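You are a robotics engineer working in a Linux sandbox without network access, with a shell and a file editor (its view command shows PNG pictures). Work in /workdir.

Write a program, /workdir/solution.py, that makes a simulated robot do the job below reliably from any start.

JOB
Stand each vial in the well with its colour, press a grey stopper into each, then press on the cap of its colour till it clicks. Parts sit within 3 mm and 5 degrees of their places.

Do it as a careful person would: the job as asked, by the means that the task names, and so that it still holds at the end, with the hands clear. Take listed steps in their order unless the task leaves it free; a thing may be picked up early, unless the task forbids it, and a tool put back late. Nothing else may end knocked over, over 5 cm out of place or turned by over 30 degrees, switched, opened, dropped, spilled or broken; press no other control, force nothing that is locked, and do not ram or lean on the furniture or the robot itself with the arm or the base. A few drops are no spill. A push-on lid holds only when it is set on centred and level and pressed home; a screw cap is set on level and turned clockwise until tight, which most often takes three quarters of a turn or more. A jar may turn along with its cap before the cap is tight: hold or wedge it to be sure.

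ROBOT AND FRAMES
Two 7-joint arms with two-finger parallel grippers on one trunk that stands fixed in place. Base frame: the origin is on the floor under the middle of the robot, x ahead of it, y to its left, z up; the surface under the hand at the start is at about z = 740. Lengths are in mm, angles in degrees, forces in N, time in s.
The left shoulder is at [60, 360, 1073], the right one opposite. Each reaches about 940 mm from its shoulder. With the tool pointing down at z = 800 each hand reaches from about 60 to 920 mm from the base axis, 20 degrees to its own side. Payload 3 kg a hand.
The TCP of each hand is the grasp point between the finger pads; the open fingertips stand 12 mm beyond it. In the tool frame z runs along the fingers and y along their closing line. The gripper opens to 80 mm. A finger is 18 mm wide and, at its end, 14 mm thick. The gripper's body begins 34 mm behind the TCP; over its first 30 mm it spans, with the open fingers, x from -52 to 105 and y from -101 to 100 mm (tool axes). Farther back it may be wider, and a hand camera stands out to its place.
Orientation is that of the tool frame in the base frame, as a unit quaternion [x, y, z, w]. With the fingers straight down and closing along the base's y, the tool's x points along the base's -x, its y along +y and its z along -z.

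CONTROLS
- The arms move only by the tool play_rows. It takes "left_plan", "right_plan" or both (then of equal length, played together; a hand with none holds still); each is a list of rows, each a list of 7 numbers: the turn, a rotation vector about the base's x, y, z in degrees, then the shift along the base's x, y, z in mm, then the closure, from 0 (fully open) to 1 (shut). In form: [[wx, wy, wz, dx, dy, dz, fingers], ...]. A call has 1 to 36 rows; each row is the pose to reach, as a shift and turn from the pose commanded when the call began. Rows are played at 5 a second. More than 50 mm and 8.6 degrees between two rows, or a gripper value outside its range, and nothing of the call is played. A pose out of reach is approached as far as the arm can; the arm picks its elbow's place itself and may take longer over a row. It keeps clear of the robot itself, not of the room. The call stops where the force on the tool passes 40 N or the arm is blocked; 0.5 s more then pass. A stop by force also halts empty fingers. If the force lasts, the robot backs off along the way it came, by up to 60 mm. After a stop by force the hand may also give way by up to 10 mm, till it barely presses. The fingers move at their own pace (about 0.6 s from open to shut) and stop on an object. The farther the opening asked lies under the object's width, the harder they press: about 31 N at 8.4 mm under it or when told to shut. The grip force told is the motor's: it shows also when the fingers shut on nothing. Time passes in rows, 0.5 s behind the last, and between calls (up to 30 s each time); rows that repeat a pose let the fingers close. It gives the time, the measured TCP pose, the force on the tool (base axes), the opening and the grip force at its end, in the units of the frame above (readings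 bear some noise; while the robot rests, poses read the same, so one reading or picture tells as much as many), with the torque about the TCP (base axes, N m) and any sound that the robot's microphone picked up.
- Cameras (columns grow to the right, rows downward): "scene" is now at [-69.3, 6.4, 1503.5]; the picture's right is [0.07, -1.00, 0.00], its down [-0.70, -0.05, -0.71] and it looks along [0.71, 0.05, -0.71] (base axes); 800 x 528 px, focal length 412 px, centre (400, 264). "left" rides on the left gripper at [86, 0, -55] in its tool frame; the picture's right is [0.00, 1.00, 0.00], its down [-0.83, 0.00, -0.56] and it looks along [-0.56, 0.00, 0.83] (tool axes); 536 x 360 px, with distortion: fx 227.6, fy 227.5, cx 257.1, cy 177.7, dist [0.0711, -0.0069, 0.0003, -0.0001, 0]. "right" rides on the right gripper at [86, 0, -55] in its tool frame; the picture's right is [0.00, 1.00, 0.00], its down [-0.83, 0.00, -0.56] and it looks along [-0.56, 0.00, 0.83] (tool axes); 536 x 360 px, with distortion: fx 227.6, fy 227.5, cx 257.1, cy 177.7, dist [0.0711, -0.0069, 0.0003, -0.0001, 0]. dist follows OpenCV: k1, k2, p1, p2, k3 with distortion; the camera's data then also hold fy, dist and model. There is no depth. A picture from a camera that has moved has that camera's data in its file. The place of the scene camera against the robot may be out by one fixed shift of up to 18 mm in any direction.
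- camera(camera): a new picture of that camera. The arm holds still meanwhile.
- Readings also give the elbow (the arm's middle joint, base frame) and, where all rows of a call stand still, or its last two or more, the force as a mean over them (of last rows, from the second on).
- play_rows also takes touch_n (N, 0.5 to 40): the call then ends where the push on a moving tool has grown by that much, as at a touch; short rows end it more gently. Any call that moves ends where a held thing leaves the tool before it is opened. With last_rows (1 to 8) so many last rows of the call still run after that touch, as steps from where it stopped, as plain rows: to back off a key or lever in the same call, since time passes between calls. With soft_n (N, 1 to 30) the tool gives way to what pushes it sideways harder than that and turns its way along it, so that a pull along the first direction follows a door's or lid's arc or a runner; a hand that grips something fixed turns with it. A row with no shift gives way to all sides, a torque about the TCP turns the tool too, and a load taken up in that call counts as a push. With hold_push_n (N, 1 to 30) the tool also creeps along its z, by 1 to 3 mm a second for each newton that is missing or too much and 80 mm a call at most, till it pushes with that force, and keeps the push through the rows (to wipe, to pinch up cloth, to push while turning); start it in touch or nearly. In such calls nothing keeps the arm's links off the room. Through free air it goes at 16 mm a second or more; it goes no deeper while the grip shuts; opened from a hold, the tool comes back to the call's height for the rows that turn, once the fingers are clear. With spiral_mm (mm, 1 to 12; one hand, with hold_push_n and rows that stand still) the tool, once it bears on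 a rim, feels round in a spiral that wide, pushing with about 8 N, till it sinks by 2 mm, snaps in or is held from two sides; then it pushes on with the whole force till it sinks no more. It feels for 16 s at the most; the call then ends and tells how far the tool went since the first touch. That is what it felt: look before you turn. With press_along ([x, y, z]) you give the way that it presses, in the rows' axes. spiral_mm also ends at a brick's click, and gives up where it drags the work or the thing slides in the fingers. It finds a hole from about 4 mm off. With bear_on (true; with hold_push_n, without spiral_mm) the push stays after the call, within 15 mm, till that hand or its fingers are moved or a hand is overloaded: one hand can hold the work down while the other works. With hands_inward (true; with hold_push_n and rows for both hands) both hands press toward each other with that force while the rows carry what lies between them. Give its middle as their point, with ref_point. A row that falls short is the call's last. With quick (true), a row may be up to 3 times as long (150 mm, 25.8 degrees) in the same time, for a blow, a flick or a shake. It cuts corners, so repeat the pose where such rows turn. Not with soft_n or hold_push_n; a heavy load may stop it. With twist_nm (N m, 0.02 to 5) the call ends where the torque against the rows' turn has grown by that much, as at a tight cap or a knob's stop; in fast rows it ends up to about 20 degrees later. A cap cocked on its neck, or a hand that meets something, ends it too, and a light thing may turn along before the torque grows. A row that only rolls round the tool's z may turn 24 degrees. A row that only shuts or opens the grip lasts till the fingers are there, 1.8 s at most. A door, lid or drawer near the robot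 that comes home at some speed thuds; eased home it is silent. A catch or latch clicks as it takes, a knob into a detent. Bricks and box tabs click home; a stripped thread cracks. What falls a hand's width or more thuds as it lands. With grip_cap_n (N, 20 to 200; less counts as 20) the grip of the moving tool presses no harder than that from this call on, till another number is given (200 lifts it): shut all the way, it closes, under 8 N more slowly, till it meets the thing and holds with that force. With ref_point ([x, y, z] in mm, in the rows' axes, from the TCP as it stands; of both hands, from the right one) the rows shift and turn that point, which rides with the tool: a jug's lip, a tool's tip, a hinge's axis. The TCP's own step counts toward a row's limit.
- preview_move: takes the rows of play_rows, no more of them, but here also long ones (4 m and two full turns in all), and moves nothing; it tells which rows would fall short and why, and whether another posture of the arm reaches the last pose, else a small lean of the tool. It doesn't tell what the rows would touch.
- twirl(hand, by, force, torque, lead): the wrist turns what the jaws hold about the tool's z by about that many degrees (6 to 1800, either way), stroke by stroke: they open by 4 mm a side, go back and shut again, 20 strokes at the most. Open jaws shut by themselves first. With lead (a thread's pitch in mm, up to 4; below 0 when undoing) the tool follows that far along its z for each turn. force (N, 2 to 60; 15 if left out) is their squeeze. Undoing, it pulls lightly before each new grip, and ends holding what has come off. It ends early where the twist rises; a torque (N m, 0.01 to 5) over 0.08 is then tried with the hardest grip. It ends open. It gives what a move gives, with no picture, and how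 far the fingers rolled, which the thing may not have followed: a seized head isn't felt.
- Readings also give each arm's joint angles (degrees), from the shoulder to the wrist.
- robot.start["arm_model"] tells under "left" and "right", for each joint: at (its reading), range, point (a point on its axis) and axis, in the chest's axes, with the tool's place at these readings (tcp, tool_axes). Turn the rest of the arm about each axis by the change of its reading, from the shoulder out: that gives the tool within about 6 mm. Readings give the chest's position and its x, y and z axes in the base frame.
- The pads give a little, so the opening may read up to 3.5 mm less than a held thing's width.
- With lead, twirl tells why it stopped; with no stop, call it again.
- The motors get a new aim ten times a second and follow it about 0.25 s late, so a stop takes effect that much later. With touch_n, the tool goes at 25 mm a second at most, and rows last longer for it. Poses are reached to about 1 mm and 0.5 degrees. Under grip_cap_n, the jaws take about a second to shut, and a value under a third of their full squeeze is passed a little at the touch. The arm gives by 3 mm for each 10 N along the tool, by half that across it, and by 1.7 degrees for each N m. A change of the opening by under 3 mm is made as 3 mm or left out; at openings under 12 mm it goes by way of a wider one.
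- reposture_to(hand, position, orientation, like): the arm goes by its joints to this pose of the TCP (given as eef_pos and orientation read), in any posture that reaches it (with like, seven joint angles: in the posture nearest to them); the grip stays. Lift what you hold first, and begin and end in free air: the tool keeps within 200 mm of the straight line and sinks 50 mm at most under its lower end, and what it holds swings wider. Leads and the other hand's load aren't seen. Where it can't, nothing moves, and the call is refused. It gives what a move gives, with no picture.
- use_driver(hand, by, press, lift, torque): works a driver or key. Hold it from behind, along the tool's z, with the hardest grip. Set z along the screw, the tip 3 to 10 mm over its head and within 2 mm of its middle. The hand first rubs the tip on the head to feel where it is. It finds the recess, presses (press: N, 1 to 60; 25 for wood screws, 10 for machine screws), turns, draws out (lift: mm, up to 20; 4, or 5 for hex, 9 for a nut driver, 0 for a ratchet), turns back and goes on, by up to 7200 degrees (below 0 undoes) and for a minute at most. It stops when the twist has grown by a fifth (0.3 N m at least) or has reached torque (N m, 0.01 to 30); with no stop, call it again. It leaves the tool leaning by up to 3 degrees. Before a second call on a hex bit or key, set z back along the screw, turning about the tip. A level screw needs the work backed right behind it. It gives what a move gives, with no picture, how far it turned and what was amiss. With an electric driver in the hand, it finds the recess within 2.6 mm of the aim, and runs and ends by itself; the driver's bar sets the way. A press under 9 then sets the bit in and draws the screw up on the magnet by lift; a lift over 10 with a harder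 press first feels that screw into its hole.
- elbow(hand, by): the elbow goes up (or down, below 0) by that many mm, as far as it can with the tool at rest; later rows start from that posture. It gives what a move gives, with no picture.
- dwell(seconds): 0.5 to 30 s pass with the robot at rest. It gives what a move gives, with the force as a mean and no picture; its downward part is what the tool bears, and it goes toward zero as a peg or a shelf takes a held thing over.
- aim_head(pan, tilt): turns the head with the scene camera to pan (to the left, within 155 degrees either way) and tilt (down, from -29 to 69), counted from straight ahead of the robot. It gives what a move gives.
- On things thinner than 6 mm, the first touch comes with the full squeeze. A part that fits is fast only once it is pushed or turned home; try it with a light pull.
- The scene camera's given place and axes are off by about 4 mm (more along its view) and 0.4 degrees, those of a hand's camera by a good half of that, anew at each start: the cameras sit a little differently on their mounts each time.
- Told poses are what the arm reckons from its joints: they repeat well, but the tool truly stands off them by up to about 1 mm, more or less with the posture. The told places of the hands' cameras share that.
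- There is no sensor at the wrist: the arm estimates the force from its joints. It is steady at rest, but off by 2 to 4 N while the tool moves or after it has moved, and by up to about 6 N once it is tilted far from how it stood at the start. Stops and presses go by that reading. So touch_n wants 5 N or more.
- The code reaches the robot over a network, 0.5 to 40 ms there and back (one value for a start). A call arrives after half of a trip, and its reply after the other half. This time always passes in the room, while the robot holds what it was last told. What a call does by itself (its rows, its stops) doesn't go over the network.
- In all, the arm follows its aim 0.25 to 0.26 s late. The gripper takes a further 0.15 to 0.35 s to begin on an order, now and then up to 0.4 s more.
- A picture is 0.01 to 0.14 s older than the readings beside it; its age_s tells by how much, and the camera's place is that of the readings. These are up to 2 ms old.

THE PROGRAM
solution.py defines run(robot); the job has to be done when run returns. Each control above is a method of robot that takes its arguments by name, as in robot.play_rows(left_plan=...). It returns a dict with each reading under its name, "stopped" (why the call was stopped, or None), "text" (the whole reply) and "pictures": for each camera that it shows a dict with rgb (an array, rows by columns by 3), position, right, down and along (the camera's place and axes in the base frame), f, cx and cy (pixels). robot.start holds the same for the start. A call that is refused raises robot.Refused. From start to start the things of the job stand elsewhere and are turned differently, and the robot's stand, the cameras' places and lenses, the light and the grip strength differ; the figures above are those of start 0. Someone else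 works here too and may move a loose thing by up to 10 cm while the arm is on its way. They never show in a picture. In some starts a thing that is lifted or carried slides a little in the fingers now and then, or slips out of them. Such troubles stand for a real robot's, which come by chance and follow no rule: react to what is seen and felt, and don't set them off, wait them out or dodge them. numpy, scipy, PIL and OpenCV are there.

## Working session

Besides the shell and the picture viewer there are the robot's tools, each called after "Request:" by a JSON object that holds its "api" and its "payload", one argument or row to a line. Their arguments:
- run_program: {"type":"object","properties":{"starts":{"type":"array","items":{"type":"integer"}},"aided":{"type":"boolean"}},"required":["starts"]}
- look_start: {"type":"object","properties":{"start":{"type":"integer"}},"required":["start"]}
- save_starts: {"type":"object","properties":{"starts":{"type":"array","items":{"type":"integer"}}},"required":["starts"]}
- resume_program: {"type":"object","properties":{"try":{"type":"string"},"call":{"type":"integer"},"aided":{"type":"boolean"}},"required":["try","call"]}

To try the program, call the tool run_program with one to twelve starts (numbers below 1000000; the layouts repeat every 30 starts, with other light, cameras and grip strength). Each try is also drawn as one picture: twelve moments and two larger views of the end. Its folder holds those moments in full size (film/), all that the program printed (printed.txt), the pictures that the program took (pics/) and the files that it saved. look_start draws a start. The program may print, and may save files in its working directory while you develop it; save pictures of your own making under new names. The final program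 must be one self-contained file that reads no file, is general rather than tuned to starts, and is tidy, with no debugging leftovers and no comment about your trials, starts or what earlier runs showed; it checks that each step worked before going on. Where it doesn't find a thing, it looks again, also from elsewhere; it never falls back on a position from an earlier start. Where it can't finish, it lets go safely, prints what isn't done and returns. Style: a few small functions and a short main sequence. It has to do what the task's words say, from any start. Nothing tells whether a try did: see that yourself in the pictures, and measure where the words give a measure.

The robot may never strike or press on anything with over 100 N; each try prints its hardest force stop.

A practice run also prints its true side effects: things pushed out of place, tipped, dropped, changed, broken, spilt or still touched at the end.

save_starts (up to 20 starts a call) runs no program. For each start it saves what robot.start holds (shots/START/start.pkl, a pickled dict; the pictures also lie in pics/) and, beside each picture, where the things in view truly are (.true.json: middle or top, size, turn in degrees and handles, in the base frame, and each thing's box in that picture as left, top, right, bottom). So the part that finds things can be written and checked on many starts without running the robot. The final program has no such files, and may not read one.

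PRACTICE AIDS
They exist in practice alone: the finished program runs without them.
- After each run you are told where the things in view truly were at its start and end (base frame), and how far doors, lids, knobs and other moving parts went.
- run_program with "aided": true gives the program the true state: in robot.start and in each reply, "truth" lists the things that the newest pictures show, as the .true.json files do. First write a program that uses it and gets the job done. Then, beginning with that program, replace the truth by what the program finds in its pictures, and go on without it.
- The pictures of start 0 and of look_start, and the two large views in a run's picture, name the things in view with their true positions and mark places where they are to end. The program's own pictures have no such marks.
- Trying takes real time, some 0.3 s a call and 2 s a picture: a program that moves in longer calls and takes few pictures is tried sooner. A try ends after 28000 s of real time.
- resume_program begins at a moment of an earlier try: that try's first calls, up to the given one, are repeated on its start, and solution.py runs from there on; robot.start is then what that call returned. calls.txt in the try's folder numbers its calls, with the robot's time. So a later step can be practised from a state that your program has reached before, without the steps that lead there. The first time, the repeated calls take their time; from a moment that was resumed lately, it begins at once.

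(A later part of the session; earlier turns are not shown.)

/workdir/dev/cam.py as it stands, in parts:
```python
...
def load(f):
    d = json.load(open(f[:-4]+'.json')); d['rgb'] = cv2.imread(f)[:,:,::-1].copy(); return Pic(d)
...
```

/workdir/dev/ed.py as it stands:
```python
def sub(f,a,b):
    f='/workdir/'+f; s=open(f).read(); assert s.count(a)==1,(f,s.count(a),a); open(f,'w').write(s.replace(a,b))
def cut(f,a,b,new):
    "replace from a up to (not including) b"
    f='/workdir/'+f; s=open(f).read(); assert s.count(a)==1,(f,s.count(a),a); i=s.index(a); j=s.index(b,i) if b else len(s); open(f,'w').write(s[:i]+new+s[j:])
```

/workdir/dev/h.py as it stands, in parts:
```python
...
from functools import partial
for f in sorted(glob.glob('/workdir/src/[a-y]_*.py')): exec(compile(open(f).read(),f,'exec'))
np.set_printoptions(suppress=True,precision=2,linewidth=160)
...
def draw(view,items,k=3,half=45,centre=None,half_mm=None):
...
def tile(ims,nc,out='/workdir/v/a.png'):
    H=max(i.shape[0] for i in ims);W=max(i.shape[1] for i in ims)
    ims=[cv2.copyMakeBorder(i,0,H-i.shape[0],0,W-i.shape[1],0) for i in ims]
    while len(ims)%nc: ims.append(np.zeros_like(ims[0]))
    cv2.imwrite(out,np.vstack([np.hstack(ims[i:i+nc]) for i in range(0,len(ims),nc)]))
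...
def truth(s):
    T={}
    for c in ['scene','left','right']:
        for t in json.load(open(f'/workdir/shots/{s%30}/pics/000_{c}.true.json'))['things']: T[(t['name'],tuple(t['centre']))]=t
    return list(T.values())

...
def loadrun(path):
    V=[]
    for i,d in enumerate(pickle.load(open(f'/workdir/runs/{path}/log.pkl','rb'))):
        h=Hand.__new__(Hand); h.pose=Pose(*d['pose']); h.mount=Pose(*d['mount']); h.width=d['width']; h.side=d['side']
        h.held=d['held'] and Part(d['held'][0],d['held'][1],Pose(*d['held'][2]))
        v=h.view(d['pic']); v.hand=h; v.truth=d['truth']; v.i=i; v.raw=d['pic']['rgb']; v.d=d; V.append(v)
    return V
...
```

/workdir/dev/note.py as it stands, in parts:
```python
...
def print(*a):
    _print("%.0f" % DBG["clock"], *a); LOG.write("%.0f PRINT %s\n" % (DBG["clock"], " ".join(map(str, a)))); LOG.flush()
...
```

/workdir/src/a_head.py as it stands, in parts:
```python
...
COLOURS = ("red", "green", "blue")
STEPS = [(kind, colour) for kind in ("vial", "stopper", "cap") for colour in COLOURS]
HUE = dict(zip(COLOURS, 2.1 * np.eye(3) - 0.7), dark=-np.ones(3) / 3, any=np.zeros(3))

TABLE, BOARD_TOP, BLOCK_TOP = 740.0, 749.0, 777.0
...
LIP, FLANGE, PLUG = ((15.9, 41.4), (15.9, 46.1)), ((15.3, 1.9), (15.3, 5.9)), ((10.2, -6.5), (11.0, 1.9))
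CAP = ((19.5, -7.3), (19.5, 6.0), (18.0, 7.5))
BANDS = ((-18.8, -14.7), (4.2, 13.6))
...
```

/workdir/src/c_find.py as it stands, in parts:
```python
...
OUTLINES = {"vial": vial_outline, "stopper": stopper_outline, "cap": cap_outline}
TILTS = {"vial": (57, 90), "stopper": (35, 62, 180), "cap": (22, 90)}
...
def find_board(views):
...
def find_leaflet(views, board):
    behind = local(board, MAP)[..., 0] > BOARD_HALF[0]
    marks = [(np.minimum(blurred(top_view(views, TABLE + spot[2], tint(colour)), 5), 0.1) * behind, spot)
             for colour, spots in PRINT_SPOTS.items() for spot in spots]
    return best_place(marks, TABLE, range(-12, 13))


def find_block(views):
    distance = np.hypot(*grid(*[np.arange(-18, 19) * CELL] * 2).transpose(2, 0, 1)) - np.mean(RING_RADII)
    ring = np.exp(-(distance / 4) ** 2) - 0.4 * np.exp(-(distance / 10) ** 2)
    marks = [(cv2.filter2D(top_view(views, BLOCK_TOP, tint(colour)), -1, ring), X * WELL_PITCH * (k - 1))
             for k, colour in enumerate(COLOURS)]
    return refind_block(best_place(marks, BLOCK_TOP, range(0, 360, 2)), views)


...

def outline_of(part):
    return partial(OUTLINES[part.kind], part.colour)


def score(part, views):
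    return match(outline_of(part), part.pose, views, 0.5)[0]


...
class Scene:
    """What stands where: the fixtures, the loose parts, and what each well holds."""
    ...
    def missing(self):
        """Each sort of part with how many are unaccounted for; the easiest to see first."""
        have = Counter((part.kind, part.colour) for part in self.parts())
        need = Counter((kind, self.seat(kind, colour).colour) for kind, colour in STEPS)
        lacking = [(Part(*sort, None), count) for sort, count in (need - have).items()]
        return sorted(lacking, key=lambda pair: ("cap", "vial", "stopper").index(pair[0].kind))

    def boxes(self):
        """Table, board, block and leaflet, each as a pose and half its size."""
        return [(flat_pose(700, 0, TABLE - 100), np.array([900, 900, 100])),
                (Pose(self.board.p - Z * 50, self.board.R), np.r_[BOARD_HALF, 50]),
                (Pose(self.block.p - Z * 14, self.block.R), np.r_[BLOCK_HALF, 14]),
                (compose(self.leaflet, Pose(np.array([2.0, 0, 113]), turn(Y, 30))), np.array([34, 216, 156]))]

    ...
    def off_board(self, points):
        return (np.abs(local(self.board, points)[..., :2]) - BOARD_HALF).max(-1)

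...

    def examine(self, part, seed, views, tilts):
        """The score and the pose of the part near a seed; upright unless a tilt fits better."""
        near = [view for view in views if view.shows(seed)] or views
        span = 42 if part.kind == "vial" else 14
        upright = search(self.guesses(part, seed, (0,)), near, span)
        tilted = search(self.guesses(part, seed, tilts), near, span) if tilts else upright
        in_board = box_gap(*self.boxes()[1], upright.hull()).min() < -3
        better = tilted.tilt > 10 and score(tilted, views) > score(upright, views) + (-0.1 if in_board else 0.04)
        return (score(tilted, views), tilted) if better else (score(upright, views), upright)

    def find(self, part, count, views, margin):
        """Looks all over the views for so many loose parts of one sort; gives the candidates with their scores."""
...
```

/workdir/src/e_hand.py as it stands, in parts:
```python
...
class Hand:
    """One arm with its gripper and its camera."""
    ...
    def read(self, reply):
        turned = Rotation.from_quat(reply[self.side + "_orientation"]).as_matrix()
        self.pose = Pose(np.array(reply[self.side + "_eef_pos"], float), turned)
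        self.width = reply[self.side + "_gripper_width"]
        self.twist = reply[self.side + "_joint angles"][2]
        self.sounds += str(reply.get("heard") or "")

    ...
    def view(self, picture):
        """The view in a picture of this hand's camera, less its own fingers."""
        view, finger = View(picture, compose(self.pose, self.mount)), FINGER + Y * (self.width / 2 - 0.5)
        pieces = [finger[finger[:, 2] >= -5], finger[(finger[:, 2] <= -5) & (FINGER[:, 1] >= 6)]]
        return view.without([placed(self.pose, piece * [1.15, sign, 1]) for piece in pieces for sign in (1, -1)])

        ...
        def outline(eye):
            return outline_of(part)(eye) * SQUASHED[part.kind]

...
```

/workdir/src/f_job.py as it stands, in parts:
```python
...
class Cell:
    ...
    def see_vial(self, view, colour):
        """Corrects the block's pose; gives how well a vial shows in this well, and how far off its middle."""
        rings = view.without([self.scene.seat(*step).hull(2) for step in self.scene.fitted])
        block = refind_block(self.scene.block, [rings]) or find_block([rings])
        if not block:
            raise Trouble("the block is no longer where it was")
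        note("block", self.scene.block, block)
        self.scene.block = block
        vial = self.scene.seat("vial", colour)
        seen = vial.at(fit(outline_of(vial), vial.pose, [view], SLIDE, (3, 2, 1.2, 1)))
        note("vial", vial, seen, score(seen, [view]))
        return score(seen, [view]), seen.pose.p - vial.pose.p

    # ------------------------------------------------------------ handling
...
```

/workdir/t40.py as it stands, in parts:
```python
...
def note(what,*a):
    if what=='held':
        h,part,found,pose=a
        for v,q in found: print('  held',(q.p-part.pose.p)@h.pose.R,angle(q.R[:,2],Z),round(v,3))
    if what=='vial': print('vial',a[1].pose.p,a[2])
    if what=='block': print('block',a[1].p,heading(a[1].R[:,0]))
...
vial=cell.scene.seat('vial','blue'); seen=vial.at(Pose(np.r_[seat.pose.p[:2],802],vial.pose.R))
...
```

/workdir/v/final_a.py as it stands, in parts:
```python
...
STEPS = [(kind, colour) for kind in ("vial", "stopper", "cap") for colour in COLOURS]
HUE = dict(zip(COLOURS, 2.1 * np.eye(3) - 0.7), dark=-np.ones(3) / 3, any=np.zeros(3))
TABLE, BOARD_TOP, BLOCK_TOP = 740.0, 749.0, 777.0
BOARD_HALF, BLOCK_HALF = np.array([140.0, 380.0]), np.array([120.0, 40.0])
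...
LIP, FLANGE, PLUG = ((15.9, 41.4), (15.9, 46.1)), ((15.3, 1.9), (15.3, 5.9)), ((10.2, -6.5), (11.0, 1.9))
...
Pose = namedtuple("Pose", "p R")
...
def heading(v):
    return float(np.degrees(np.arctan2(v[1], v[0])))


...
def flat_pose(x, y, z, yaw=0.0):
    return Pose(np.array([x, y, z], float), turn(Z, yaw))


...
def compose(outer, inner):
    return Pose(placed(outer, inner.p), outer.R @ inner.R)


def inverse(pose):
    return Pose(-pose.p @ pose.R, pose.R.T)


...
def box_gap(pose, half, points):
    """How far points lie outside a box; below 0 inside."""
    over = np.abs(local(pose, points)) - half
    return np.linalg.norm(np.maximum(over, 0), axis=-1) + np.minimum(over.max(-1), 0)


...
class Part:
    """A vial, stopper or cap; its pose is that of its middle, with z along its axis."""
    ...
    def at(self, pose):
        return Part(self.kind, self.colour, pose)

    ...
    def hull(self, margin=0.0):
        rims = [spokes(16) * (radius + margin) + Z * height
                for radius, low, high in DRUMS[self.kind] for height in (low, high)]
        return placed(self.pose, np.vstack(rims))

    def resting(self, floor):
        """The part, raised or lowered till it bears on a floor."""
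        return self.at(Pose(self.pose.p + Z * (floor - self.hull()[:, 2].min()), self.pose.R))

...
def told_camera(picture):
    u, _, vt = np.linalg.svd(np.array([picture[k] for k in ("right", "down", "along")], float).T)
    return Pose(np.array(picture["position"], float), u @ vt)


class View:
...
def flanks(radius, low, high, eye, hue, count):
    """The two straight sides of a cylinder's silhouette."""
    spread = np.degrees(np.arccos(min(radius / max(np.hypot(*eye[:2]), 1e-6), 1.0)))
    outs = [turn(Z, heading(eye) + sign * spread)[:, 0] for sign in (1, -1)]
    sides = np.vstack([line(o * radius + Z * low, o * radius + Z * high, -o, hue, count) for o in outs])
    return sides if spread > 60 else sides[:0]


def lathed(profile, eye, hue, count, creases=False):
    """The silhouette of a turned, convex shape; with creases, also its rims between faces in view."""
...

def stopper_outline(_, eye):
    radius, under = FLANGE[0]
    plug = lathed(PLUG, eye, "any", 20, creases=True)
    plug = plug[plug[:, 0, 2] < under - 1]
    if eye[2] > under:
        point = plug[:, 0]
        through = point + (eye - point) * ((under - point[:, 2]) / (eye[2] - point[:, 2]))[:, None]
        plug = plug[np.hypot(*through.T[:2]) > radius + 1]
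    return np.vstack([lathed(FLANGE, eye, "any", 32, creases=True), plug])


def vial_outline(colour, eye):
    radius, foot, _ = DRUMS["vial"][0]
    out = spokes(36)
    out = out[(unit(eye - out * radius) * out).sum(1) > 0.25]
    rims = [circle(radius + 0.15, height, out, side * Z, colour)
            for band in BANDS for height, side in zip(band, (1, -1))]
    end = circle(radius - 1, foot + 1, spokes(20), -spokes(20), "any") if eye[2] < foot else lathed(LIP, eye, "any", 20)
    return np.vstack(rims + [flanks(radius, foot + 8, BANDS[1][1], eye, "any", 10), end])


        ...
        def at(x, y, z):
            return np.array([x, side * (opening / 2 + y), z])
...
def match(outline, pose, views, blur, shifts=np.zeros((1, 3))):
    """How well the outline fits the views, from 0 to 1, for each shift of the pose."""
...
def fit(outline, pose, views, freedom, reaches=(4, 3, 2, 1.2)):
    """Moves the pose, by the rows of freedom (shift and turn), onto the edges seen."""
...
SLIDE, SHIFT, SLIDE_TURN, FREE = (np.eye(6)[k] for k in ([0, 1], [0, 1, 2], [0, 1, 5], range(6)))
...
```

View /tmp/a.png

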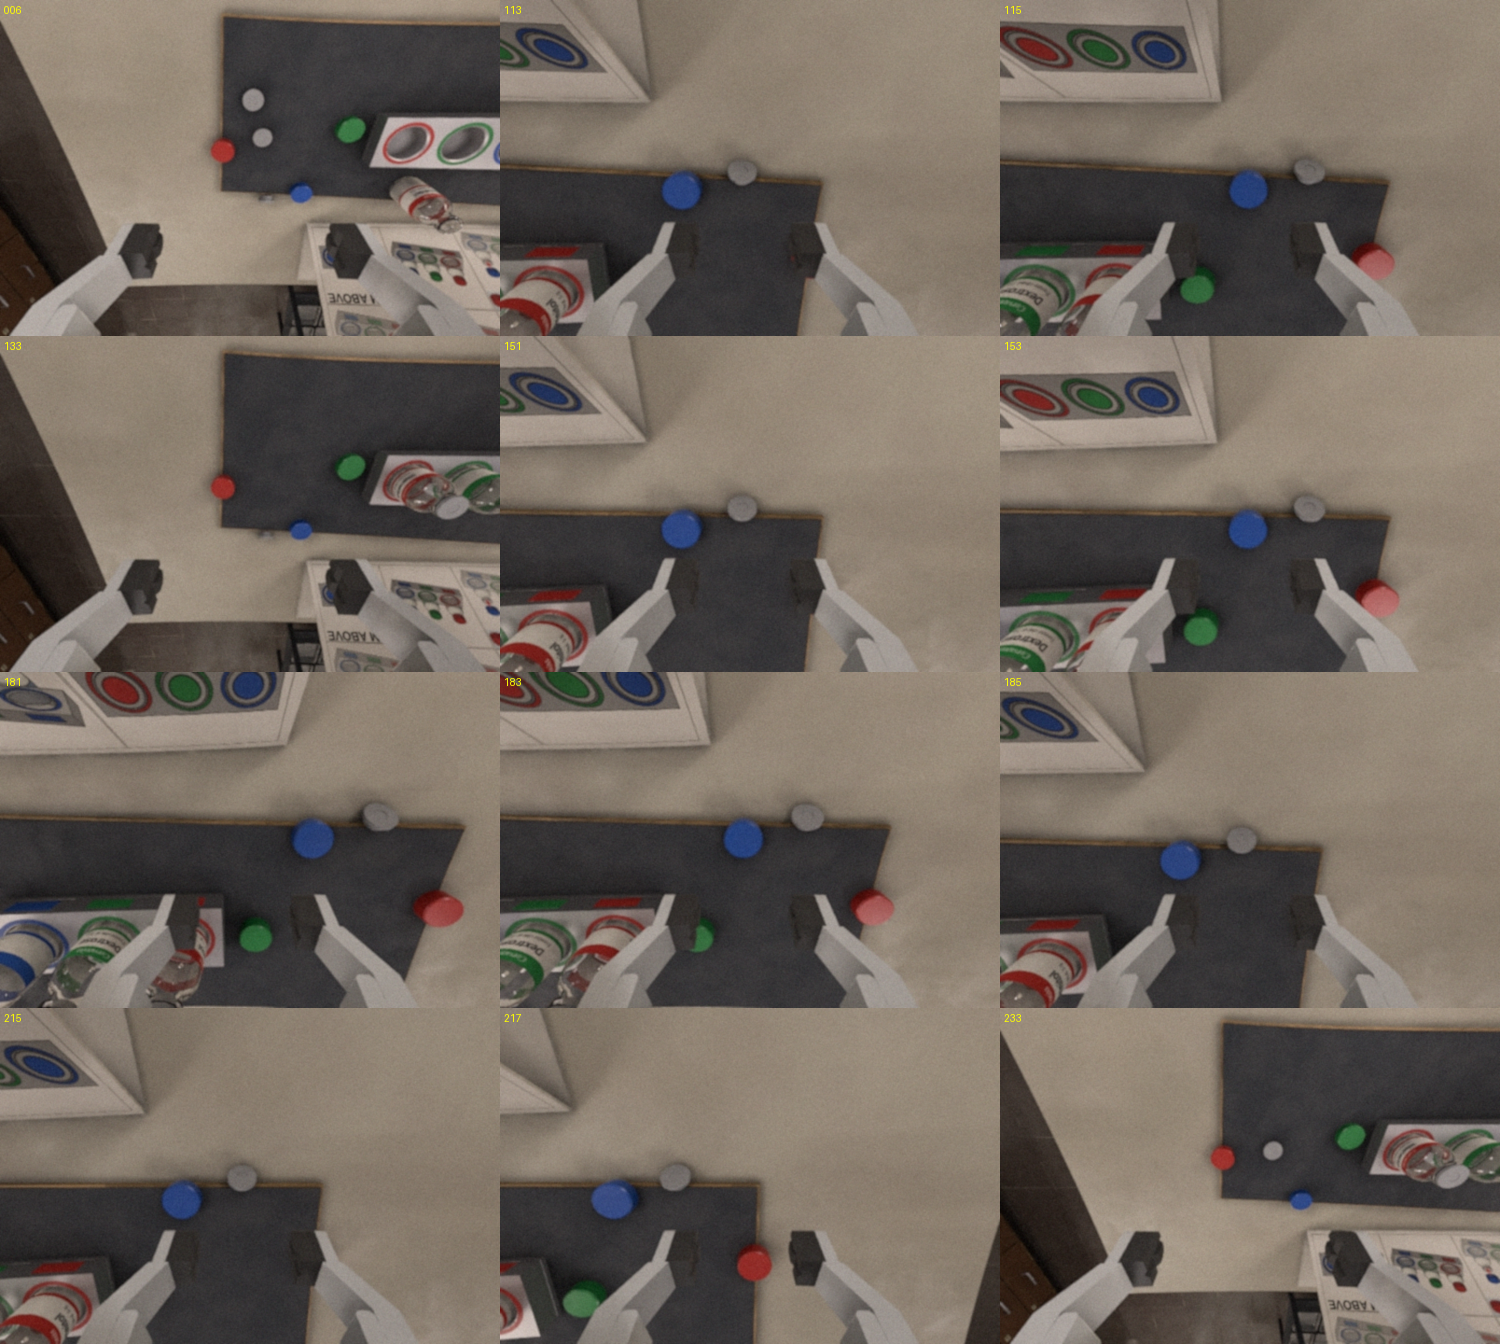

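```bash
cd /workdir && cat >> dev/h.py <<'EOF'

def loadpics(run, ref, side, ids, width=44):
    "views of a final-build run, with the mount from a dev run on the same start"
    from PIL import Image
    d=[d for d in pickle.load(open(f'/workdir/runs/{ref}/log.pkl','rb')) if d['side']==side][0]
    c=compose(inverse(Pose(*d['pose'])),told_camera(d['pic'])); V=[]
    for i in ids:
        f=f'/workdir/runs/{run}/pics/{i}_{side}'; p=json.load(open(f+'.json')); p['rgb']=np.array(Image.open(f+'.png').convert('RGB'))
        h=Hand.__new__(Hand); h.side=side; h.mount=Pose(*d['mount']); h.width=width; h.pose=compose(told_camera(p),inverse(c)); h.held=None
        v=h.view(p); v.hand=h; v.i=i; V.append(v)
    return V
EOF
grep -E " (close|plan) grey stopper" runs/020_start4216/notes.txt | cut -c1-200 | tail -5; python3 - <<'EOF'
exec(open('dev/h.py').read())
V=loadrun('020_start4216')
print([t for t in V[3].truth if t['name']=='vial stopper' or 'leaflet' in t['name']])
EOF
cat > t43.py <<'EOF'
exec(open('dev/h.py').read())
sc=Scene(flat_pose(739,-35,749,-3),flat_pose(1040,-60,740,0),flat_pose(748,-52,777,89),[s for s in STEPS if s[0]=='vial'])
sc.loose=[Part('cap','blue',flat_pose(853,-268,756))]
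ims=[]
for ids in (('113','115'),('151','153'),('185','187'),('215','217')):
    V=loadpics('019_start4216','020_start4216','right',ids)
    part=Part('stopper','grey',flat_pose(869,-332,752))
    for seed in ([869,-332,752],[872,-329,752],[865,-335,752]):
        val,seen=sc.examine(part,np.array(seed,float),V,TILTS['stopper'])
        print(ids,round(val,2),seen.pose.p,round(seen.tilt),round(heading(seen.pose.R[:,2])))
    ims+=[draw(v,[(outline_of(seen),seen.pose)],k=6,half=28) for v in V]
tile(ims,4)
EOF
python3 t43.py
```

```text
134 plan grey stopper right w31 pitch -0 cost 2.7 grasp [ 681.3 -362.7  766.7] l0 y60 goal [748.1 -52.8 848.5] t0
168 close grey stopper [ 868.8 -332.2  751.2] t52>0 err [-0.2 -0.2 -0.8] t62 moved [-1.8 -0.6 -1.1] 0.81 views 2
168 plan grey stopper right w31 pitch -70 cost 17.1 grasp [ 876.  -332.2  761. ] l18 y-180 goal [ 689.  -291.9  759.7] t30
191 close grey stopper [ 685.9 -285.6  755.5] t0>0 err [-0.1 -0.6  0.5] t0 moved [-3.1  6.3  0. ] 0.91 views 1
191 plan grey stopper right w31 pitch -0 cost 4.2 grasp [ 685.9 -285.6  766.7] l0 y120 goal [749.9  25.8 848.5] t0
[{'name': 'vial stopper', 'centre': [681.0, -363.0, 755.0], 'size': [31.0, 31.0, 13.0], 'yaw': -112.0, 'tilt': 0, 'foot_top_z': [749.0, 762.0]}, {'name': 'vial stopper', 'centre': [869.0, -332.0, 752.0], 'size': [31.0, 31.0, 13.0], 'yaw': -98.0, 'tilt': 62, 'foot_top_z': [733.0, 771.0]}, {'name': 'vial stopper', 'centre': [740.0, -346.0, 755.0], 'size': [31.0, 31.0, 13.0], 'yaw': 107.0, 'tilt': 0, 'foot_top_z': [749.0, 762.0]}]
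('113', '115') 0.76 [ 867.71 -333.69  751.04] 50 0
('113', '115') 0.69 [ 871.83 -333.59  751.8 ] 22 -1
('113', '115') 0.7 [ 871.94 -334.66  751.87] 24 29
('151', '153') 0.76 [ 869.62 -335.63  749.1 ] 27 17
('151', '153') 0.76 [ 869.49 -335.36  748.9 ] 27 8
('151', '153') 0.76 [ 869.62 -335.67  749.02] 27 18
('185', '187') 0.79 [ 869.74 -335.28  750.2 ] 28 12
('185', '187') 0.78 [ 869.94 -335.38  750.07] 26 15
('185', '187') 0.78 [ 869.75 -335.37  750.09] 28 14
('215', '217') 0.77 [ 870.47 -334.43  750.74] 25 -12
('215', '217') 0.76 [ 870.53 -334.41  750.62] 24 -13
('215', '217') 0.76 [ 870.49 -334.41  750.58] 24 -12
```

View /workdir/v/a.png

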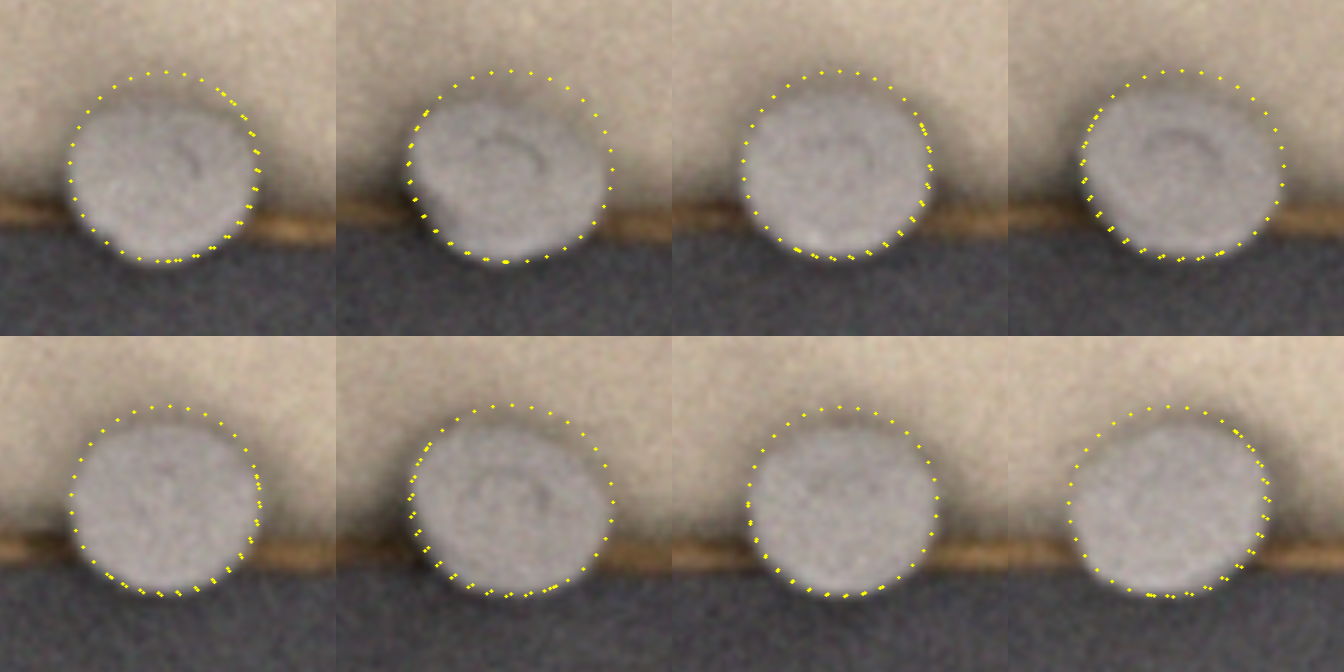

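```bash
cd /workdir; cat > t44.py <<'EOF'
exec(open('dev/h.py').read())
import re
out=[]
for p in sorted(glob.glob('runs/01[2-7]_*')+glob.glob('runs/020_*')):
    if not os.path.exists(p+'/log.pkl'): continue
    log=pickle.load(open(p+'/log.pkl','rb')); last=None; n=0
    for l in open(p+'/notes.txt'):
        m=re.match(r'\d+ look #(\d+)',l)
        if m: last=int(m[1])
        m=re.match(r'\d+ close grey stopper \[(.*?)\] t(\d+).* views (\d)',l)
        if m:
            q=np.array(m[1].split(),float); ds=log[last-int(m[3])+1:last+1]
            c=[t for t in ds[-1]['truth'] if t['name']=='vial stopper']
            if not c: continue
            t=min(c,key=lambda t:np.linalg.norm(q-t['centre']))
            b=[t for d in log for t in d['truth'] if t['name']=='vial kit board']
            if np.linalg.norm(q-t['centre'])<15 and b and (t['tilt']>5 or len(ds)>1 or n<1) and n<4:
                n+=1; out.append(dict(run=p[5:],ds=ds,t=t,board=b[0]))
pickle.dump(out,open('v/close.pkl','wb'))
print(len(out),Counter((min(o['t']['tilt'],180)//10*10,len(o['ds'])) for o in out))
EOF
python3 t44.py
```

```text
80 Counter({(0, 1): 50, (0, 2): 12, (60, 2): 6, (30, 2): 5, (40, 2): 5, (50, 2): 2})
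```

```bash
cd /workdir && cat > t45.py <<'EOF'
exec(open('dev/h.py').read())
from multiprocessing import Pool
C=pickle.load(open('v/close.pkl','rb'))
def mk(d):
    h=Hand.__new__(Hand); h.pose=Pose(*d['pose']); h.mount=Pose(*d['mount']); h.width=d['width']; return h.view(d['pic'])
cases=[(o['run'],[mk(d) for d in o['ds']],o['t'],flat_pose(*o['board']['centre'][:2],749,o['board']['yaw']+90)) for o in C if len(o['ds'])>1]
for ids in (('113','115'),('151','153'),('185','187'),('215','217')):
    cases.append(('4216_'+ids[0],loadpics('019_start4216','020_start4216','right',ids),dict(centre=[869,-332,752],tilt=62),flat_pose(739,-35,749,-3)))
def degrade(v,rng):
    v=copy(v); v._slopes={}; v.rgb=cv2.GaussianBlur(v.rgb,(0,0),0.9)+rng.normal(0,0.012,v.rgb.shape).astype(np.float32); return v
sal0=salience
def sal_shadow(k,w):
    def f(steps):
        light=steps.mean(-1); hue=steps[...,2]-steps[...,0]+k*light
        return np.sqrt(np.maximum(light,w*-light)**2+3*hue**2)
    return f
exec(open('v/variants.py').read())
def job(a):
    name,blur=a; VAR[name](); rng=np.random.default_rng(0); E=[]
    for run,V,t,board in cases:
        if blur: V=[degrade(v,rng) for v in V]
        sc=Scene(board,None,None); sc.boxes=lambda:[None,(Pose(board.p-Z*50,board.R),np.r_[BOARD_HALF,50])]
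        for k in range(2):
            val,seen=sc.examine(Part('stopper','grey',None),np.array(t['centre'],float)+rng.normal(0,2.5,3)*[1,1,0],V,TILTS['stopper'])
            E.append((np.linalg.norm(seen.pose.p-t['centre']),abs(seen.tilt-t['tilt']),val,t['tilt']))
    E=np.array(E); T=E[:,3]>5
    bad=[(cases[i//2][0],round(E[i,0],1),round(E[i,1])) for i in np.where((E[:,0]>3)|(E[:,1]>17))[0]]
    return '%s blur%d pos %s tilt %s score %s upright bad %d tilted bad %d/%d %s'%(name,blur,np.percentile(E[T,0],[50,90]),np.percentile(E[T,1],[50,90]),np.percentile(E[:,2],[0,50]),((E[:,1]>5)&~T).sum(),(((E[:,0]>3)|(E[:,1]>17))&T).sum(),T.sum(),sorted(set(b[0] for b in bad)))
with Pool(2) as P:
    for l in P.imap(job,[(n,b) for n in sys.argv[1:] for b in (0,1)]): print(l,flush=True)
EOF
cat > v/variants.py <<'EOF'
G=globals()
VAR={'cur':lambda:G.update(salience=sal0),
 'a':lambda:G.update(salience=sal_shadow(0.22,0.0)),
 'b':lambda:G.update(salience=sal_shadow(0.22,0.4)),
 'c':lambda:G.update(salience=sal_shadow(0.0,0.3))}
EOF
time python3 t45.py cur a b c
```

```text
cur blur0 pos [1.79 4.84] tilt [ 6.55 38.63] score [0.35 0.87] upright bad 0 tilted bad 13/44 ['015_start16', '016_start25', '016_start28', '017_start86', '020_start4216', '4216_113', '4216_151', '4216_185', '4216_215']
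cur blur1 pos [1.86 4.57] tilt [ 6.31 38.23] score [0.35 0.84] upright bad 0 tilted bad 10/44 ['016_start28', '017_start86', '4216_113', '4216_151', '4216_185', '4216_215']
a blur0 pos [1.73 4.02] tilt [ 5.92 15.36] score [0.55 0.9 ] upright bad 0 tilted bad 7/44 ['016_start25', '4216_151', '4216_185', '4216_215']
a blur1 pos [1.89 5.14] tilt [ 6.21 15.13] score [0.45 0.88] upright bad 0 tilted bad 9/44 ['015_start16', '017_start86', '4216_151', '4216_185', '4216_215']
b blur0 pos [1.83 4.51] tilt [ 6.08 15.86] score [0.51 0.9 ] upright bad 0 tilted bad 9/44 ['016_start25', '017_start86', '4216_151', '4216_185', '4216_215']
b blur1 pos [1.93 5.08] tilt [ 6.39 15.01] score [0.44 0.87] upright bad 0 tilted bad 8/44 ['015_start16', '017_start86', '4216_151', '4216_185', '4216_215']
c blur0 pos [1.68 4.76] tilt [ 6.02 16.1 ] score [0.38 0.88] upright bad 0 tilted bad 9/44 ['015_start16', '016_start25', '016_start28', '4216_151', '4216_185', '4216_215']
c blur1 pos [1.86 4.87] tilt [ 6.37 16.17] score [0.37 0.85] upright bad 0 tilted bad 7/44 ['016_start28', '4216_151', '4216_185', '4216_215']
real	1m44.843s
user	3m19.700s
sys	0m2.670s
```

```bash
cd /workdir && cat > t46.py <<'EOF'
src=open('t45.py').read(); exec(src[:src.index('def job(a)')])
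VAR[sys.argv[1]](); ims=[]; rng=np.random.default_rng(0)
for run,V,t,board in cases:
    if run not in sys.argv[2:] or t['tilt']<5: continue
    sc=Scene(board,None,None); sc.boxes=lambda:[None,(Pose(board.p-Z*50,board.R),np.r_[BOARD_HALF,50])]
    val,seen=sc.examine(Part('stopper','grey',None),np.array(t['centre'],float),V,TILTS['stopper'])
    print(run,round(val,2),seen.pose.p-t['centre'],round(seen.tilt),t['tilt'],round(heading(seen.pose.R[:,2])),'off board',sc.off_board(seen.pose.p).round(1),'low',seen.hull()[:,2].min().round(1), 'board gap',box_gap(*sc.boxes()[1],seen.hull()).min().round(1))
    ims+=[draw(v,[(outline_of(seen),seen.pose)],k=4,half=30) for v in V]
tile(ims,6)
EOF
python3 t46.py a 015_start16 016_start25 016_start28 017_start86 020_start4216 4216_113 4216_151 4216_185 4216_215
```

```text
015_start16 0.58 [-0.31 -0.32  2.27] 59 62 -3 off board 5.1 low 742.2 board gap 0.5
016_start25 0.88 [ 0.07  1.21 -2.7 ] 53 61 -96 off board 4.3 low 737.3 board gap -1.6
016_start28 0.55 [-0.95  1.3   2.25] 54 54 -1 off board 6.1 low 741.2 board gap 1.9
017_start86 0.78 [-0.34 -0.78 -0.12] 57 57 -32 off board -39.1 low 747.8 board gap -1.2
020_start4216 0.85 [-0.22 -0.23 -0.54] 53 62 0 off board 5.2 low 739.3 board gap -0.6
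4216_113 0.81 [-1.67 -1.66 -0.88] 52 62 -1 off board 3.8 low 739.1 board gap -0.6
4216_151 0.87 [-2.92 -3.03 -4.18] 46 62 0 off board 2.6 low 735.9 board gap -3.3
4216_185 0.87 [-2.49 -2.75 -2.79] 47 62 -2 off board 3.0 low 737.4 board gap -2.8
4216_215 0.87 [-2.01 -2.37 -2.57] 44 62 -4 off board 3.5 low 737.6 board gap -2.4
```

View /workdir/v/a.png

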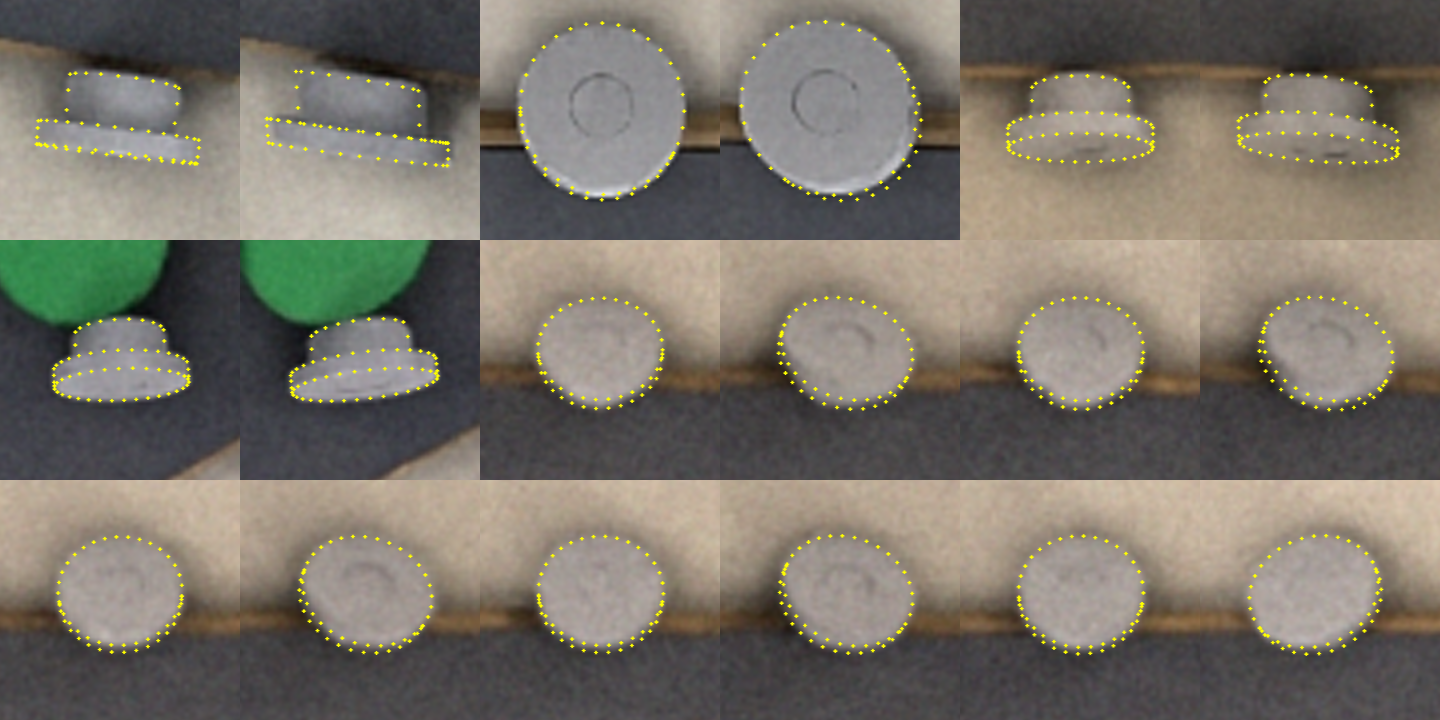

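```bash
cd /workdir && cat > v/variants.py <<'EOF'
G=globals()
so0=stopper_outline; ex0=Scene.examine; search0=search
def lin(al,be,rest=False):
    def so(_, eye):
        radius, under = FLANGE[0]
        plug = lathed(PLUG, eye, "grey", 20, creases=True)
        plug = plug[plug[:, 0, 2] < under - 1]
        if eye[2] > under:
            point = plug[:, 0]
            through = point + (eye - point) * ((under - point[:, 2]) / (eye[2] - point[:, 2]))[:, None]
            plug = plug[np.hypot(*through.T[:2]) > radius + 1]
        return np.vstack([lathed(FLANGE, eye, "grey", 32, creases=True), plug])
    def go():
        G.update(salience=sal0); HUE['grey']=al*np.ones(3)/3+be*np.array([-1,0,1.]); OUTLINES['stopper']=so if al else so0
        Scene.examine=ex1 if rest else ex0
    return go
def ex1(self,part,seed,views,tilts):
    val,seen=ex0(self,part,seed,views,tilts)
    if 10<seen.tilt<175:
        hull=seen.hull(); low=hull[hull[:,2].argmin()]
        r=seen.resting(BOARD_TOP if self.off_board(low)<0 else TABLE)
        seen=r.at(fit(outline_of(r),r.pose,views,SLIDE,(3,2,1.2)))
    return val,seen
def A(rest):
    def go():
        lin(0,0,rest)(); G.update(salience=sal_shadow(0.22,0.0))
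    return go
VAR={'cur':lin(0,0),'cur_r':lin(0,0,1),'a':A(0),'a_r':A(1),'l1':lin(.6,1.7),'l1_r':lin(.6,1.7,1),'l2_r':lin(.9,2.5,1),'l3_r':lin(.6,2.5,1),'l4_r':lin(1,1.7,1)}
EOF
time python3 t45.py cur_r a_r l1 l1_r l2_r l3_r l4_r
```

```text
cur_r blur0 pos [1.15 4.06] tilt [ 6.55 38.63] score [0.35 0.87] upright bad 0 tilted bad 12/44 ['015_start16', '016_start28', '017_start86', '020_start4216', '4216_113', '4216_151', '4216_185', '4216_215']
cur_r blur1 pos [1.1  3.94] tilt [ 6.31 38.23] score [0.35 0.84] upright bad 0 tilted bad 9/44 ['016_start28', '017_start86', '4216_113', '4216_151', '4216_185', '4216_215']
a_r blur0 pos [1.02 2.87] tilt [ 5.92 15.36] score [0.55 0.9 ] upright bad 0 tilted bad 2/44 ['4216_215']
a_r blur1 pos [1.   2.92] tilt [ 6.21 15.13] score [0.45 0.88] upright bad 0 tilted bad 5/44 ['015_start16', '017_start86', '4216_151', '4216_215']
l1 blur0 pos [1.68 4.08] tilt [ 6.41 15.17] score [0.57 0.87] upright bad 0 tilted bad 7/44 ['015_start16', '4216_151', '4216_185', '4216_215']
l1 blur1 pos [1.77 4.74] tilt [ 7.08 15.  ] score [0.5  0.83] upright bad 0 tilted bad 8/44 ['014_start19', '015_start16', '4216_151', '4216_185', '4216_215']
l1_r blur0 pos [1.  2.9] tilt [ 6.41 15.17] score [0.57 0.87] upright bad 0 tilted bad 2/44 ['4216_215']
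l1_r blur1 pos [1.02 2.66] tilt [ 7.08 15.  ] score [0.5  0.83] upright bad 0 tilted bad 4/44 ['4216_185', '4216_215']
l2_r blur0 pos [0.94 2.92] tilt [ 6.43 14.56] score [0.63 0.92] upright bad 0 tilted bad 1/44 ['4216_215']
l2_r blur1 pos [1.01 2.71] tilt [ 6.86 13.94] score [0.59 0.9 ] upright bad 0 tilted bad 4/44 ['4216_185', '4216_215']
l3_r blur0 pos [0.94 2.91] tilt [ 6.77 15.33] score [0.62 0.87] upright bad 0 tilted bad 2/44 ['4216_215']
l3_r blur1 pos [1.07 2.64] tilt [ 7.46 15.46] score [0.54 0.82] upright bad 0 tilted bad 4/44 ['4216_185', '4216_215']
l4_r blur0 pos [0.99 2.85] tilt [ 6.5  14.21] score [0.56 0.91] upright bad 0 tilted bad 4/44 ['4216_151', '4216_215']
l4_r blur1 pos [0.96 2.84] tilt [ 6.41 13.19] score [0.58 0.9 ] upright bad 0 tilted bad 4/44 ['4216_185', '4216_215']
real	2m58.077s
user	5m37.006s
sys	0m2.998s
```

```bash
cd /workdir && cp -r src v/src_final_a && cat t35.py && cat > /tmp/e2.py <<'EOF'
exec(open('dev/ed.py').read())
sub('src/a_head.py','''HUE = dict(zip(COLOURS, 2.1 * np.eye(3) - 0.7), dark=-np.ones(3) / 3, any=np.zeros(3))
''','''# Weights of red, green and blue that bring out an edge; grey is lighter than the board, less warm than the table.
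HUE = dict(zip(COLOURS, 2.1 * np.eye(3) - 0.7), grey=np.array([-1.85, 0.25, 2.35]), dark=-np.ones(3) / 3, any=0 * X)
''')
sub('src/a_head.py','''CAP = ((19.5''','''STOPPERED = tuple((radius, height + 45.5) for radius, height in FLANGE)
CAP = ((19.5''')
import glob
f=[g for g in glob.glob('src/*.py') if 'def stopper_outline' in open(g).read()][0]
sub(f,'def stopper_outline(_, eye):','def stopper_outline(hue, eye):')
sub(f,'lathed(PLUG, eye, "any", 20','lathed(PLUG, eye, hue, 20')
sub(f,'lathed(FLANGE, eye, "any", 32','lathed(FLANGE, eye, hue, 32')
sub(f,'def vial_outline(colour, eye):','def vial_outline(colour, eye, stoppered=False):')
sub(f,'''    return np.vstack(rims + [flanks(''','''    rims += [lathed(STOPPERED, eye, "any", 32)] if stoppered else []
    return np.vstack(rims + [flanks(''')
sub('src/c_find.py','''def outline_of(part):
    return partial(OUTLINES[part.kind], part.colour)
''','''def outline_of(part):
    """A part's outline. A stopper's grey stands out only down on the board or the table."""
    raised = part.kind == "stopper" and part.pose.p[2] > BLOCK_TOP
    return partial(OUTLINES[part.kind], "any" if raised else part.colour)
''')
sub('src/c_find.py','''        return (score(tilted, views), tilted) if better else (score(upright, views), upright)
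''','''        return (score(tilted, views), self.settled(tilted, near)) if better else (score(upright, views), upright)
''')
sub('src/c_find.py','''    def examine(self,''','''    def settled(self, part, views):
        """The part fitted anew as it bears on the board or the table: its depth shows poorly."""
        lowest = min(part.hull(), key=lambda point: point[2])
        part = part.resting(BOARD_TOP if self.off_board(lowest if part.tilt < 170 else part.pose.p) < 0 else TABLE)
        return part.at(fit(outline_of(part), part.pose, views, SLIDE, (3, 2, 1.2)))

    def examine(self,''')
sub('src/f_job.py','''        seen = vial.at(fit(outline_of(vial), vial.pose, [view], SLIDE, (3, 2, 1.2, 1)))
        note("vial", vial, seen, score(seen, [view]))
        return score(seen, [view]), seen.pose.p - vial.pose.p
''','''        outline = partial(vial_outline, colour, stoppered=("stopper", colour) in self.scene.fitted)
        seen = fit(outline, vial.pose, [view], SLIDE, (3, 2, 1.2, 1))
        note("vial", vial, vial.at(seen), match(outline, seen, [view], 0.5)[0])
        return match(outline, seen, [view], 0.5)[0], seen.p - vial.pose.p
''')
EOF
python3 /tmp/e2.py && sed -i "s/^VAR=.*/def flange_only(colour,eye):\n    v=vial_outline(colour,eye); return np.vstack([v[v[:,0,2]<30],lathed(STOPPERED,eye,'any',32)])\nVAR={'cur':vial_outline,'st':stoppered,'both':partial(vial_outline,stoppered=True),'fl':flange_only}/" t42.py && python3 t42.py | grep ^cap; python3 t40.py | tail -2
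```

```text
exec(open('dev/h.py').read())
for run in sys.argv[1:]:
    V=loadrun(run); W=V[:6]; block=find_block(W); board=find_board(W)
    T=list({(t['name'],tuple(t['centre'])):t for v in W for t in v.truth}.values())+truth(int(run.split('start')[1]))
    S=Scene(board,find_leaflet(W,board),block); out=[]
    for part,count in S.missing():
        nm={"vial": part.colour + " label vial", "cap": part.colour + " vial cap", "stopper": "vial stopper"}[part.kind]
        if part.kind=='stopper' or (part.kind=='vial' and part.colour=='green'):
            views=[v.without(S.lookalikes(part.kind)+[o.hull(2) for o in S.loose]) for v in W]; L=[]
            for seed,st in S.seeds(part,views,130)[:2*count+4]:
                val,one=S.examine(part,seed,views,TILTS[part.kind])
                d=min(np.linalg.norm(one.pose.p-t['centre']) for t in T if t['name']==nm)
                L.append('%s%.2f/%.2f'%('+' if d<10 else '-',val,st))
            out.append(part.kind[0]+': '+' '.join(L))
        if part.kind!='stopper': S.loose+=list(S.find(part,count,W,130))
    print(run[4:],' | '.join(out),flush=True)
cap block 104 mean [-0.04 -0.24] sd [0.74 0.68] max [1.93 1.93 2.04 2.05 2.3  2.56] score [0. 0. 0.]
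cap cur 104 mean [-0.44  0.02] sd [0.73 0.68] max [1.66 1.82 1.9  2.25 2.42 4.05] score [0.33 0.42 0.52]
cap st 104 mean [-0.06 -0.06] sd [0.66 0.58] max [1.49 1.69 1.8  1.85 2.04 2.16] score [0.48 0.56 0.65]
cap both 104 mean [-0.09 -0.05] sd [0.66 0.58] max [1.48 1.68 1.83 1.84 2.02 2.15] score [0.41 0.51 0.6 ]
cap fl 104 mean [-0.   -0.06] sd [0.67 0.58] max [1.52 1.73 1.77 1.91 2.08 2.17] score [0.47 0.55 0.65]
vial [611.36 -43.25 802.  ] 0.6458181738853455
seat [611.36 -43.25 850.5 ] nominal [610.93 -42.8  850.5 ]
```

```bash
cd /workdir && cat > /tmp/e3.py <<'EOF'
exec(open('dev/ed.py').read())
import glob
f=[g for g in glob.glob('src/*.py') if 'def stopper_outline' in open(g).read()][0]
sub(f,'def vial_outline(colour, eye, stoppered=False):','def vial_outline(colour, eye, top=LIP):')
sub(f,'''    rims += [lathed(STOPPERED, eye, "any", 32)] if stoppered else []
''','')
sub(f,'else lathed(LIP, eye, "any", 20)','else lathed(top, eye, "any", 20)')
sub('src/f_job.py','stoppered=("stopper", colour) in self.scene.fitted)','top=STOPPERED if ("stopper", colour) in self.scene.fitted else LIP)')
EOF
python3 /tmp/e3.py; sed -i "s/'both':partial(vial_outline,stoppered=True)/'top20':partial(vial_outline,top=STOPPERED)/" t42.py && python3 t42.py | grep -E "^cap (top20|fl)"; python3 t40.py | tail -2
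cat > t47.py <<'EOF'
# first survey of logged runs: old source against new
import sys,glob
src=open('dev/h.py').read()
if sys.argv[1]=='old': src=src.replace('/workdir/src/','/workdir/v/src_final_a/')
exec(src)
for run in sorted(os.path.basename(p) for pre in sys.argv[2:] for p in glob.glob(f'runs/{pre}*')):
    V=loadrun(run); W=V[:6]; block=find_block(W); board=find_board(W)
    T=list({(t['name'],tuple(t['centre'])):t for v in W for t in v.truth}.values())+truth(int(run.split('start')[1]))
    S=Scene(board,find_leaflet(W,board),block); good=[];false=[];errs=[]
    for part,count in S.missing():
        nm={"vial": part.colour + " label vial", "cap": part.colour + " vial cap", "stopper": "vial stopper"}[part.kind]
        F=S.find(part,count,W,130); S.loose+=list(F)[:count]
        for one,val in F.items():
            t=min((t for t in T if t['name']==nm),key=lambda t:np.linalg.norm(one.pose.p-t['centre'])); d=np.linalg.norm(one.pose.p-t['centre'])
            if part.kind=='stopper': (good if d<10 else false).append(round(float(val),2))
            if d<10 and (t['tilt']>5 or one.tilt>5): errs.append('%s%.1f/%d'%(part.kind[0],d,one.tilt-t['tilt']))
            if d>=10 and part.kind!='stopper' and one in S.loose: errs.append('MISS '+nm)
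    print(run[4:].replace('start',''),good,max(false,default=0),*errs,flush=True)
EOF
(python3 t47.py old 014 015 016 > /tmp/old.txt & python3 t47.py new 014 015 016 > /tmp/new.txt; wait); paste -d'|' /tmp/old.txt /tmp/new.txt | column -t -s'|'
```

```text
cap top20 104 mean [-0.06 -0.04] sd [0.66 0.59] max [1.51 1.72 1.81 1.9  1.94 2.2 ] score [0.42 0.52 0.63]
cap fl 104 mean [-0.   -0.06] sd [0.67 0.58] max [1.52 1.73 1.77 1.91 2.08 2.17] score [0.47 0.55 0.65]
vial [611.14 -43.32 802.  ] 0.5954505801200867
seat [611.14 -43.32 850.5 ] nominal [610.93 -42.8  850.5 ]bash: column: command not found
```

```bash
cd /workdir && paste -d'|' /tmp/old.txt <(cut -d' ' -f2- /tmp/new.txt)
```

```text
10 [0.94, 0.94, 0.93] 0 c2.1/0 c2.6/2|[0.93, 0.93, 0.92] 0 c2.5/0 c2.8/2
14 [0.9, 0.81, 0.3] 0.12 s1.5/-1|[0.88, 0.78, 0.38] 0.08 s1.2/-3
19 [0.94, 0.65, 0.4] 0.12 v0.9/-1 v3.2/0 s2.2/0 s3.4/-8|[0.93, 0.77, 0.47] 0.07 v3.7/-1 v3.1/0 s1.7/0 s0.8/-7
2 [0.82, 0.74, 0.65] 0 s1.6/-5|[0.87, 0.82, 0.69] 0 s1.5/-8
21 [0.84, 0.81, 0.73] 0 v1.0/0 s1.7/-1|[0.85, 0.84, 0.82] 0 v1.5/0 s1.9/-1
23 [0.89, 0.63, 0.61] 0 s1.3/-4|[0.79, 0.75, 0.62] 0 s1.3/-3
4 [0.93, 0.81, 0.73] 0 v2.5/0|[0.92, 0.87, 0.78] 0 v3.4/0
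6 [0.94, 0.91, 0.88] 0 v3.2/0|[0.93, 0.91, 0.9] 0 v3.8/0
0 [0.94, 0.89, 0.73] 0 c1.1/0|[0.94, 0.88, 0.78] 0 c1.0/0
1 [0.93, 0.92, 0.73] 0 c2.9/1|[0.91, 0.86, 0.78] 0 c2.8/1
11 [0.94, 0.9, 0.86] 0 c1.6/0|[0.94, 0.92, 0.91] 0 c1.5/0
12 [0.92, 0.84, 0.53] 0 s0.6/-3|[0.91, 0.81, 0.68] 0 s0.7/-2
13 [0.94, 0.93, 0.91] 0 v1.6/0|[0.93, 0.93, 0.9] 0 v3.4/0
16 [0.93, 0.92, 0.53] 0.1 s3.2/-9|[0.93, 0.91, 0.52] 0.07 s2.3/-7
17 [0.88, 0.87, 0.75] 0 v3.3/0|[0.9, 0.84, 0.83] 0 v1.6/0
18 [0.9, 0.9, 0.9] 0 c1.0/0|[0.91, 0.9, 0.9] 0 c1.3/0
20 [0.86, 0.78, 0.69] 0 v0.8/0|[0.85, 0.82, 0.77] 0 v1.4/0
22 [0.94, 0.93, 0.92] 0 c1.6/0|[0.93, 0.92, 0.92] 0 c1.9/0
8 [0.95, 0.93, 0.84] 0 v0.6/0|[0.94, 0.9, 0.89] 0 v1.9/0
9 [0.93, 0.93, 0.86] 0 c2.7/0|[0.92, 0.9, 0.88] 0 c3.3/0
15 [0.94, 0.94, 0.91] 0|[0.94, 0.94, 0.93] 0
24 [0.94, 0.91, 0.88] 0 c2.1/1|[0.92, 0.87, 0.83] 0 c2.0/1
25 [0.94, 0.91, 0.54] 0 c0.4/0 c0.9/0 s0.8/0|[0.94, 0.89, 0.61] 0 c0.5/0 c0.8/0 s1.2/0
26 [0.92, 0.9, 0.79] 0|[0.88, 0.83, 0.82] 0
27 [0.95, 0.92, 0.34] 0.14 c1.9/1 s2.5/-7|[0.94, 0.91, 0.44] 0.09 c1.7/1 s1.2/0
28 [0.94, 0.93, 0.44] 0.12 s2.2/2|[0.91, 0.89, 0.52] 0.08 s1.6/0
29 [0.94, 0.93, 0.78] 0 v0.6/0|[0.93, 0.91, 0.84] 0 v2.5/0
3 [0.94, 0.9, 0.78] 0 c1.9/0 v1.4/0|[0.88, 0.84, 0.84] 0 c2.2/0 v1.3/0
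36 [0.94, 0.92, 0.9] 0 v0.9/0|[0.94, 0.92, 0.9] 0 v2.9/0
38 [0.94, 0.92, 0.85] 0 v2.0/2|[0.94, 0.91, 0.91] 0 v2.6/2
5 [0.94, 0.93, 0.87] 0|[0.93, 0.91, 0.9] 0
7 [0.94, 0.92, 0.85] 0|[0.94, 0.91, 0.85] 0
```

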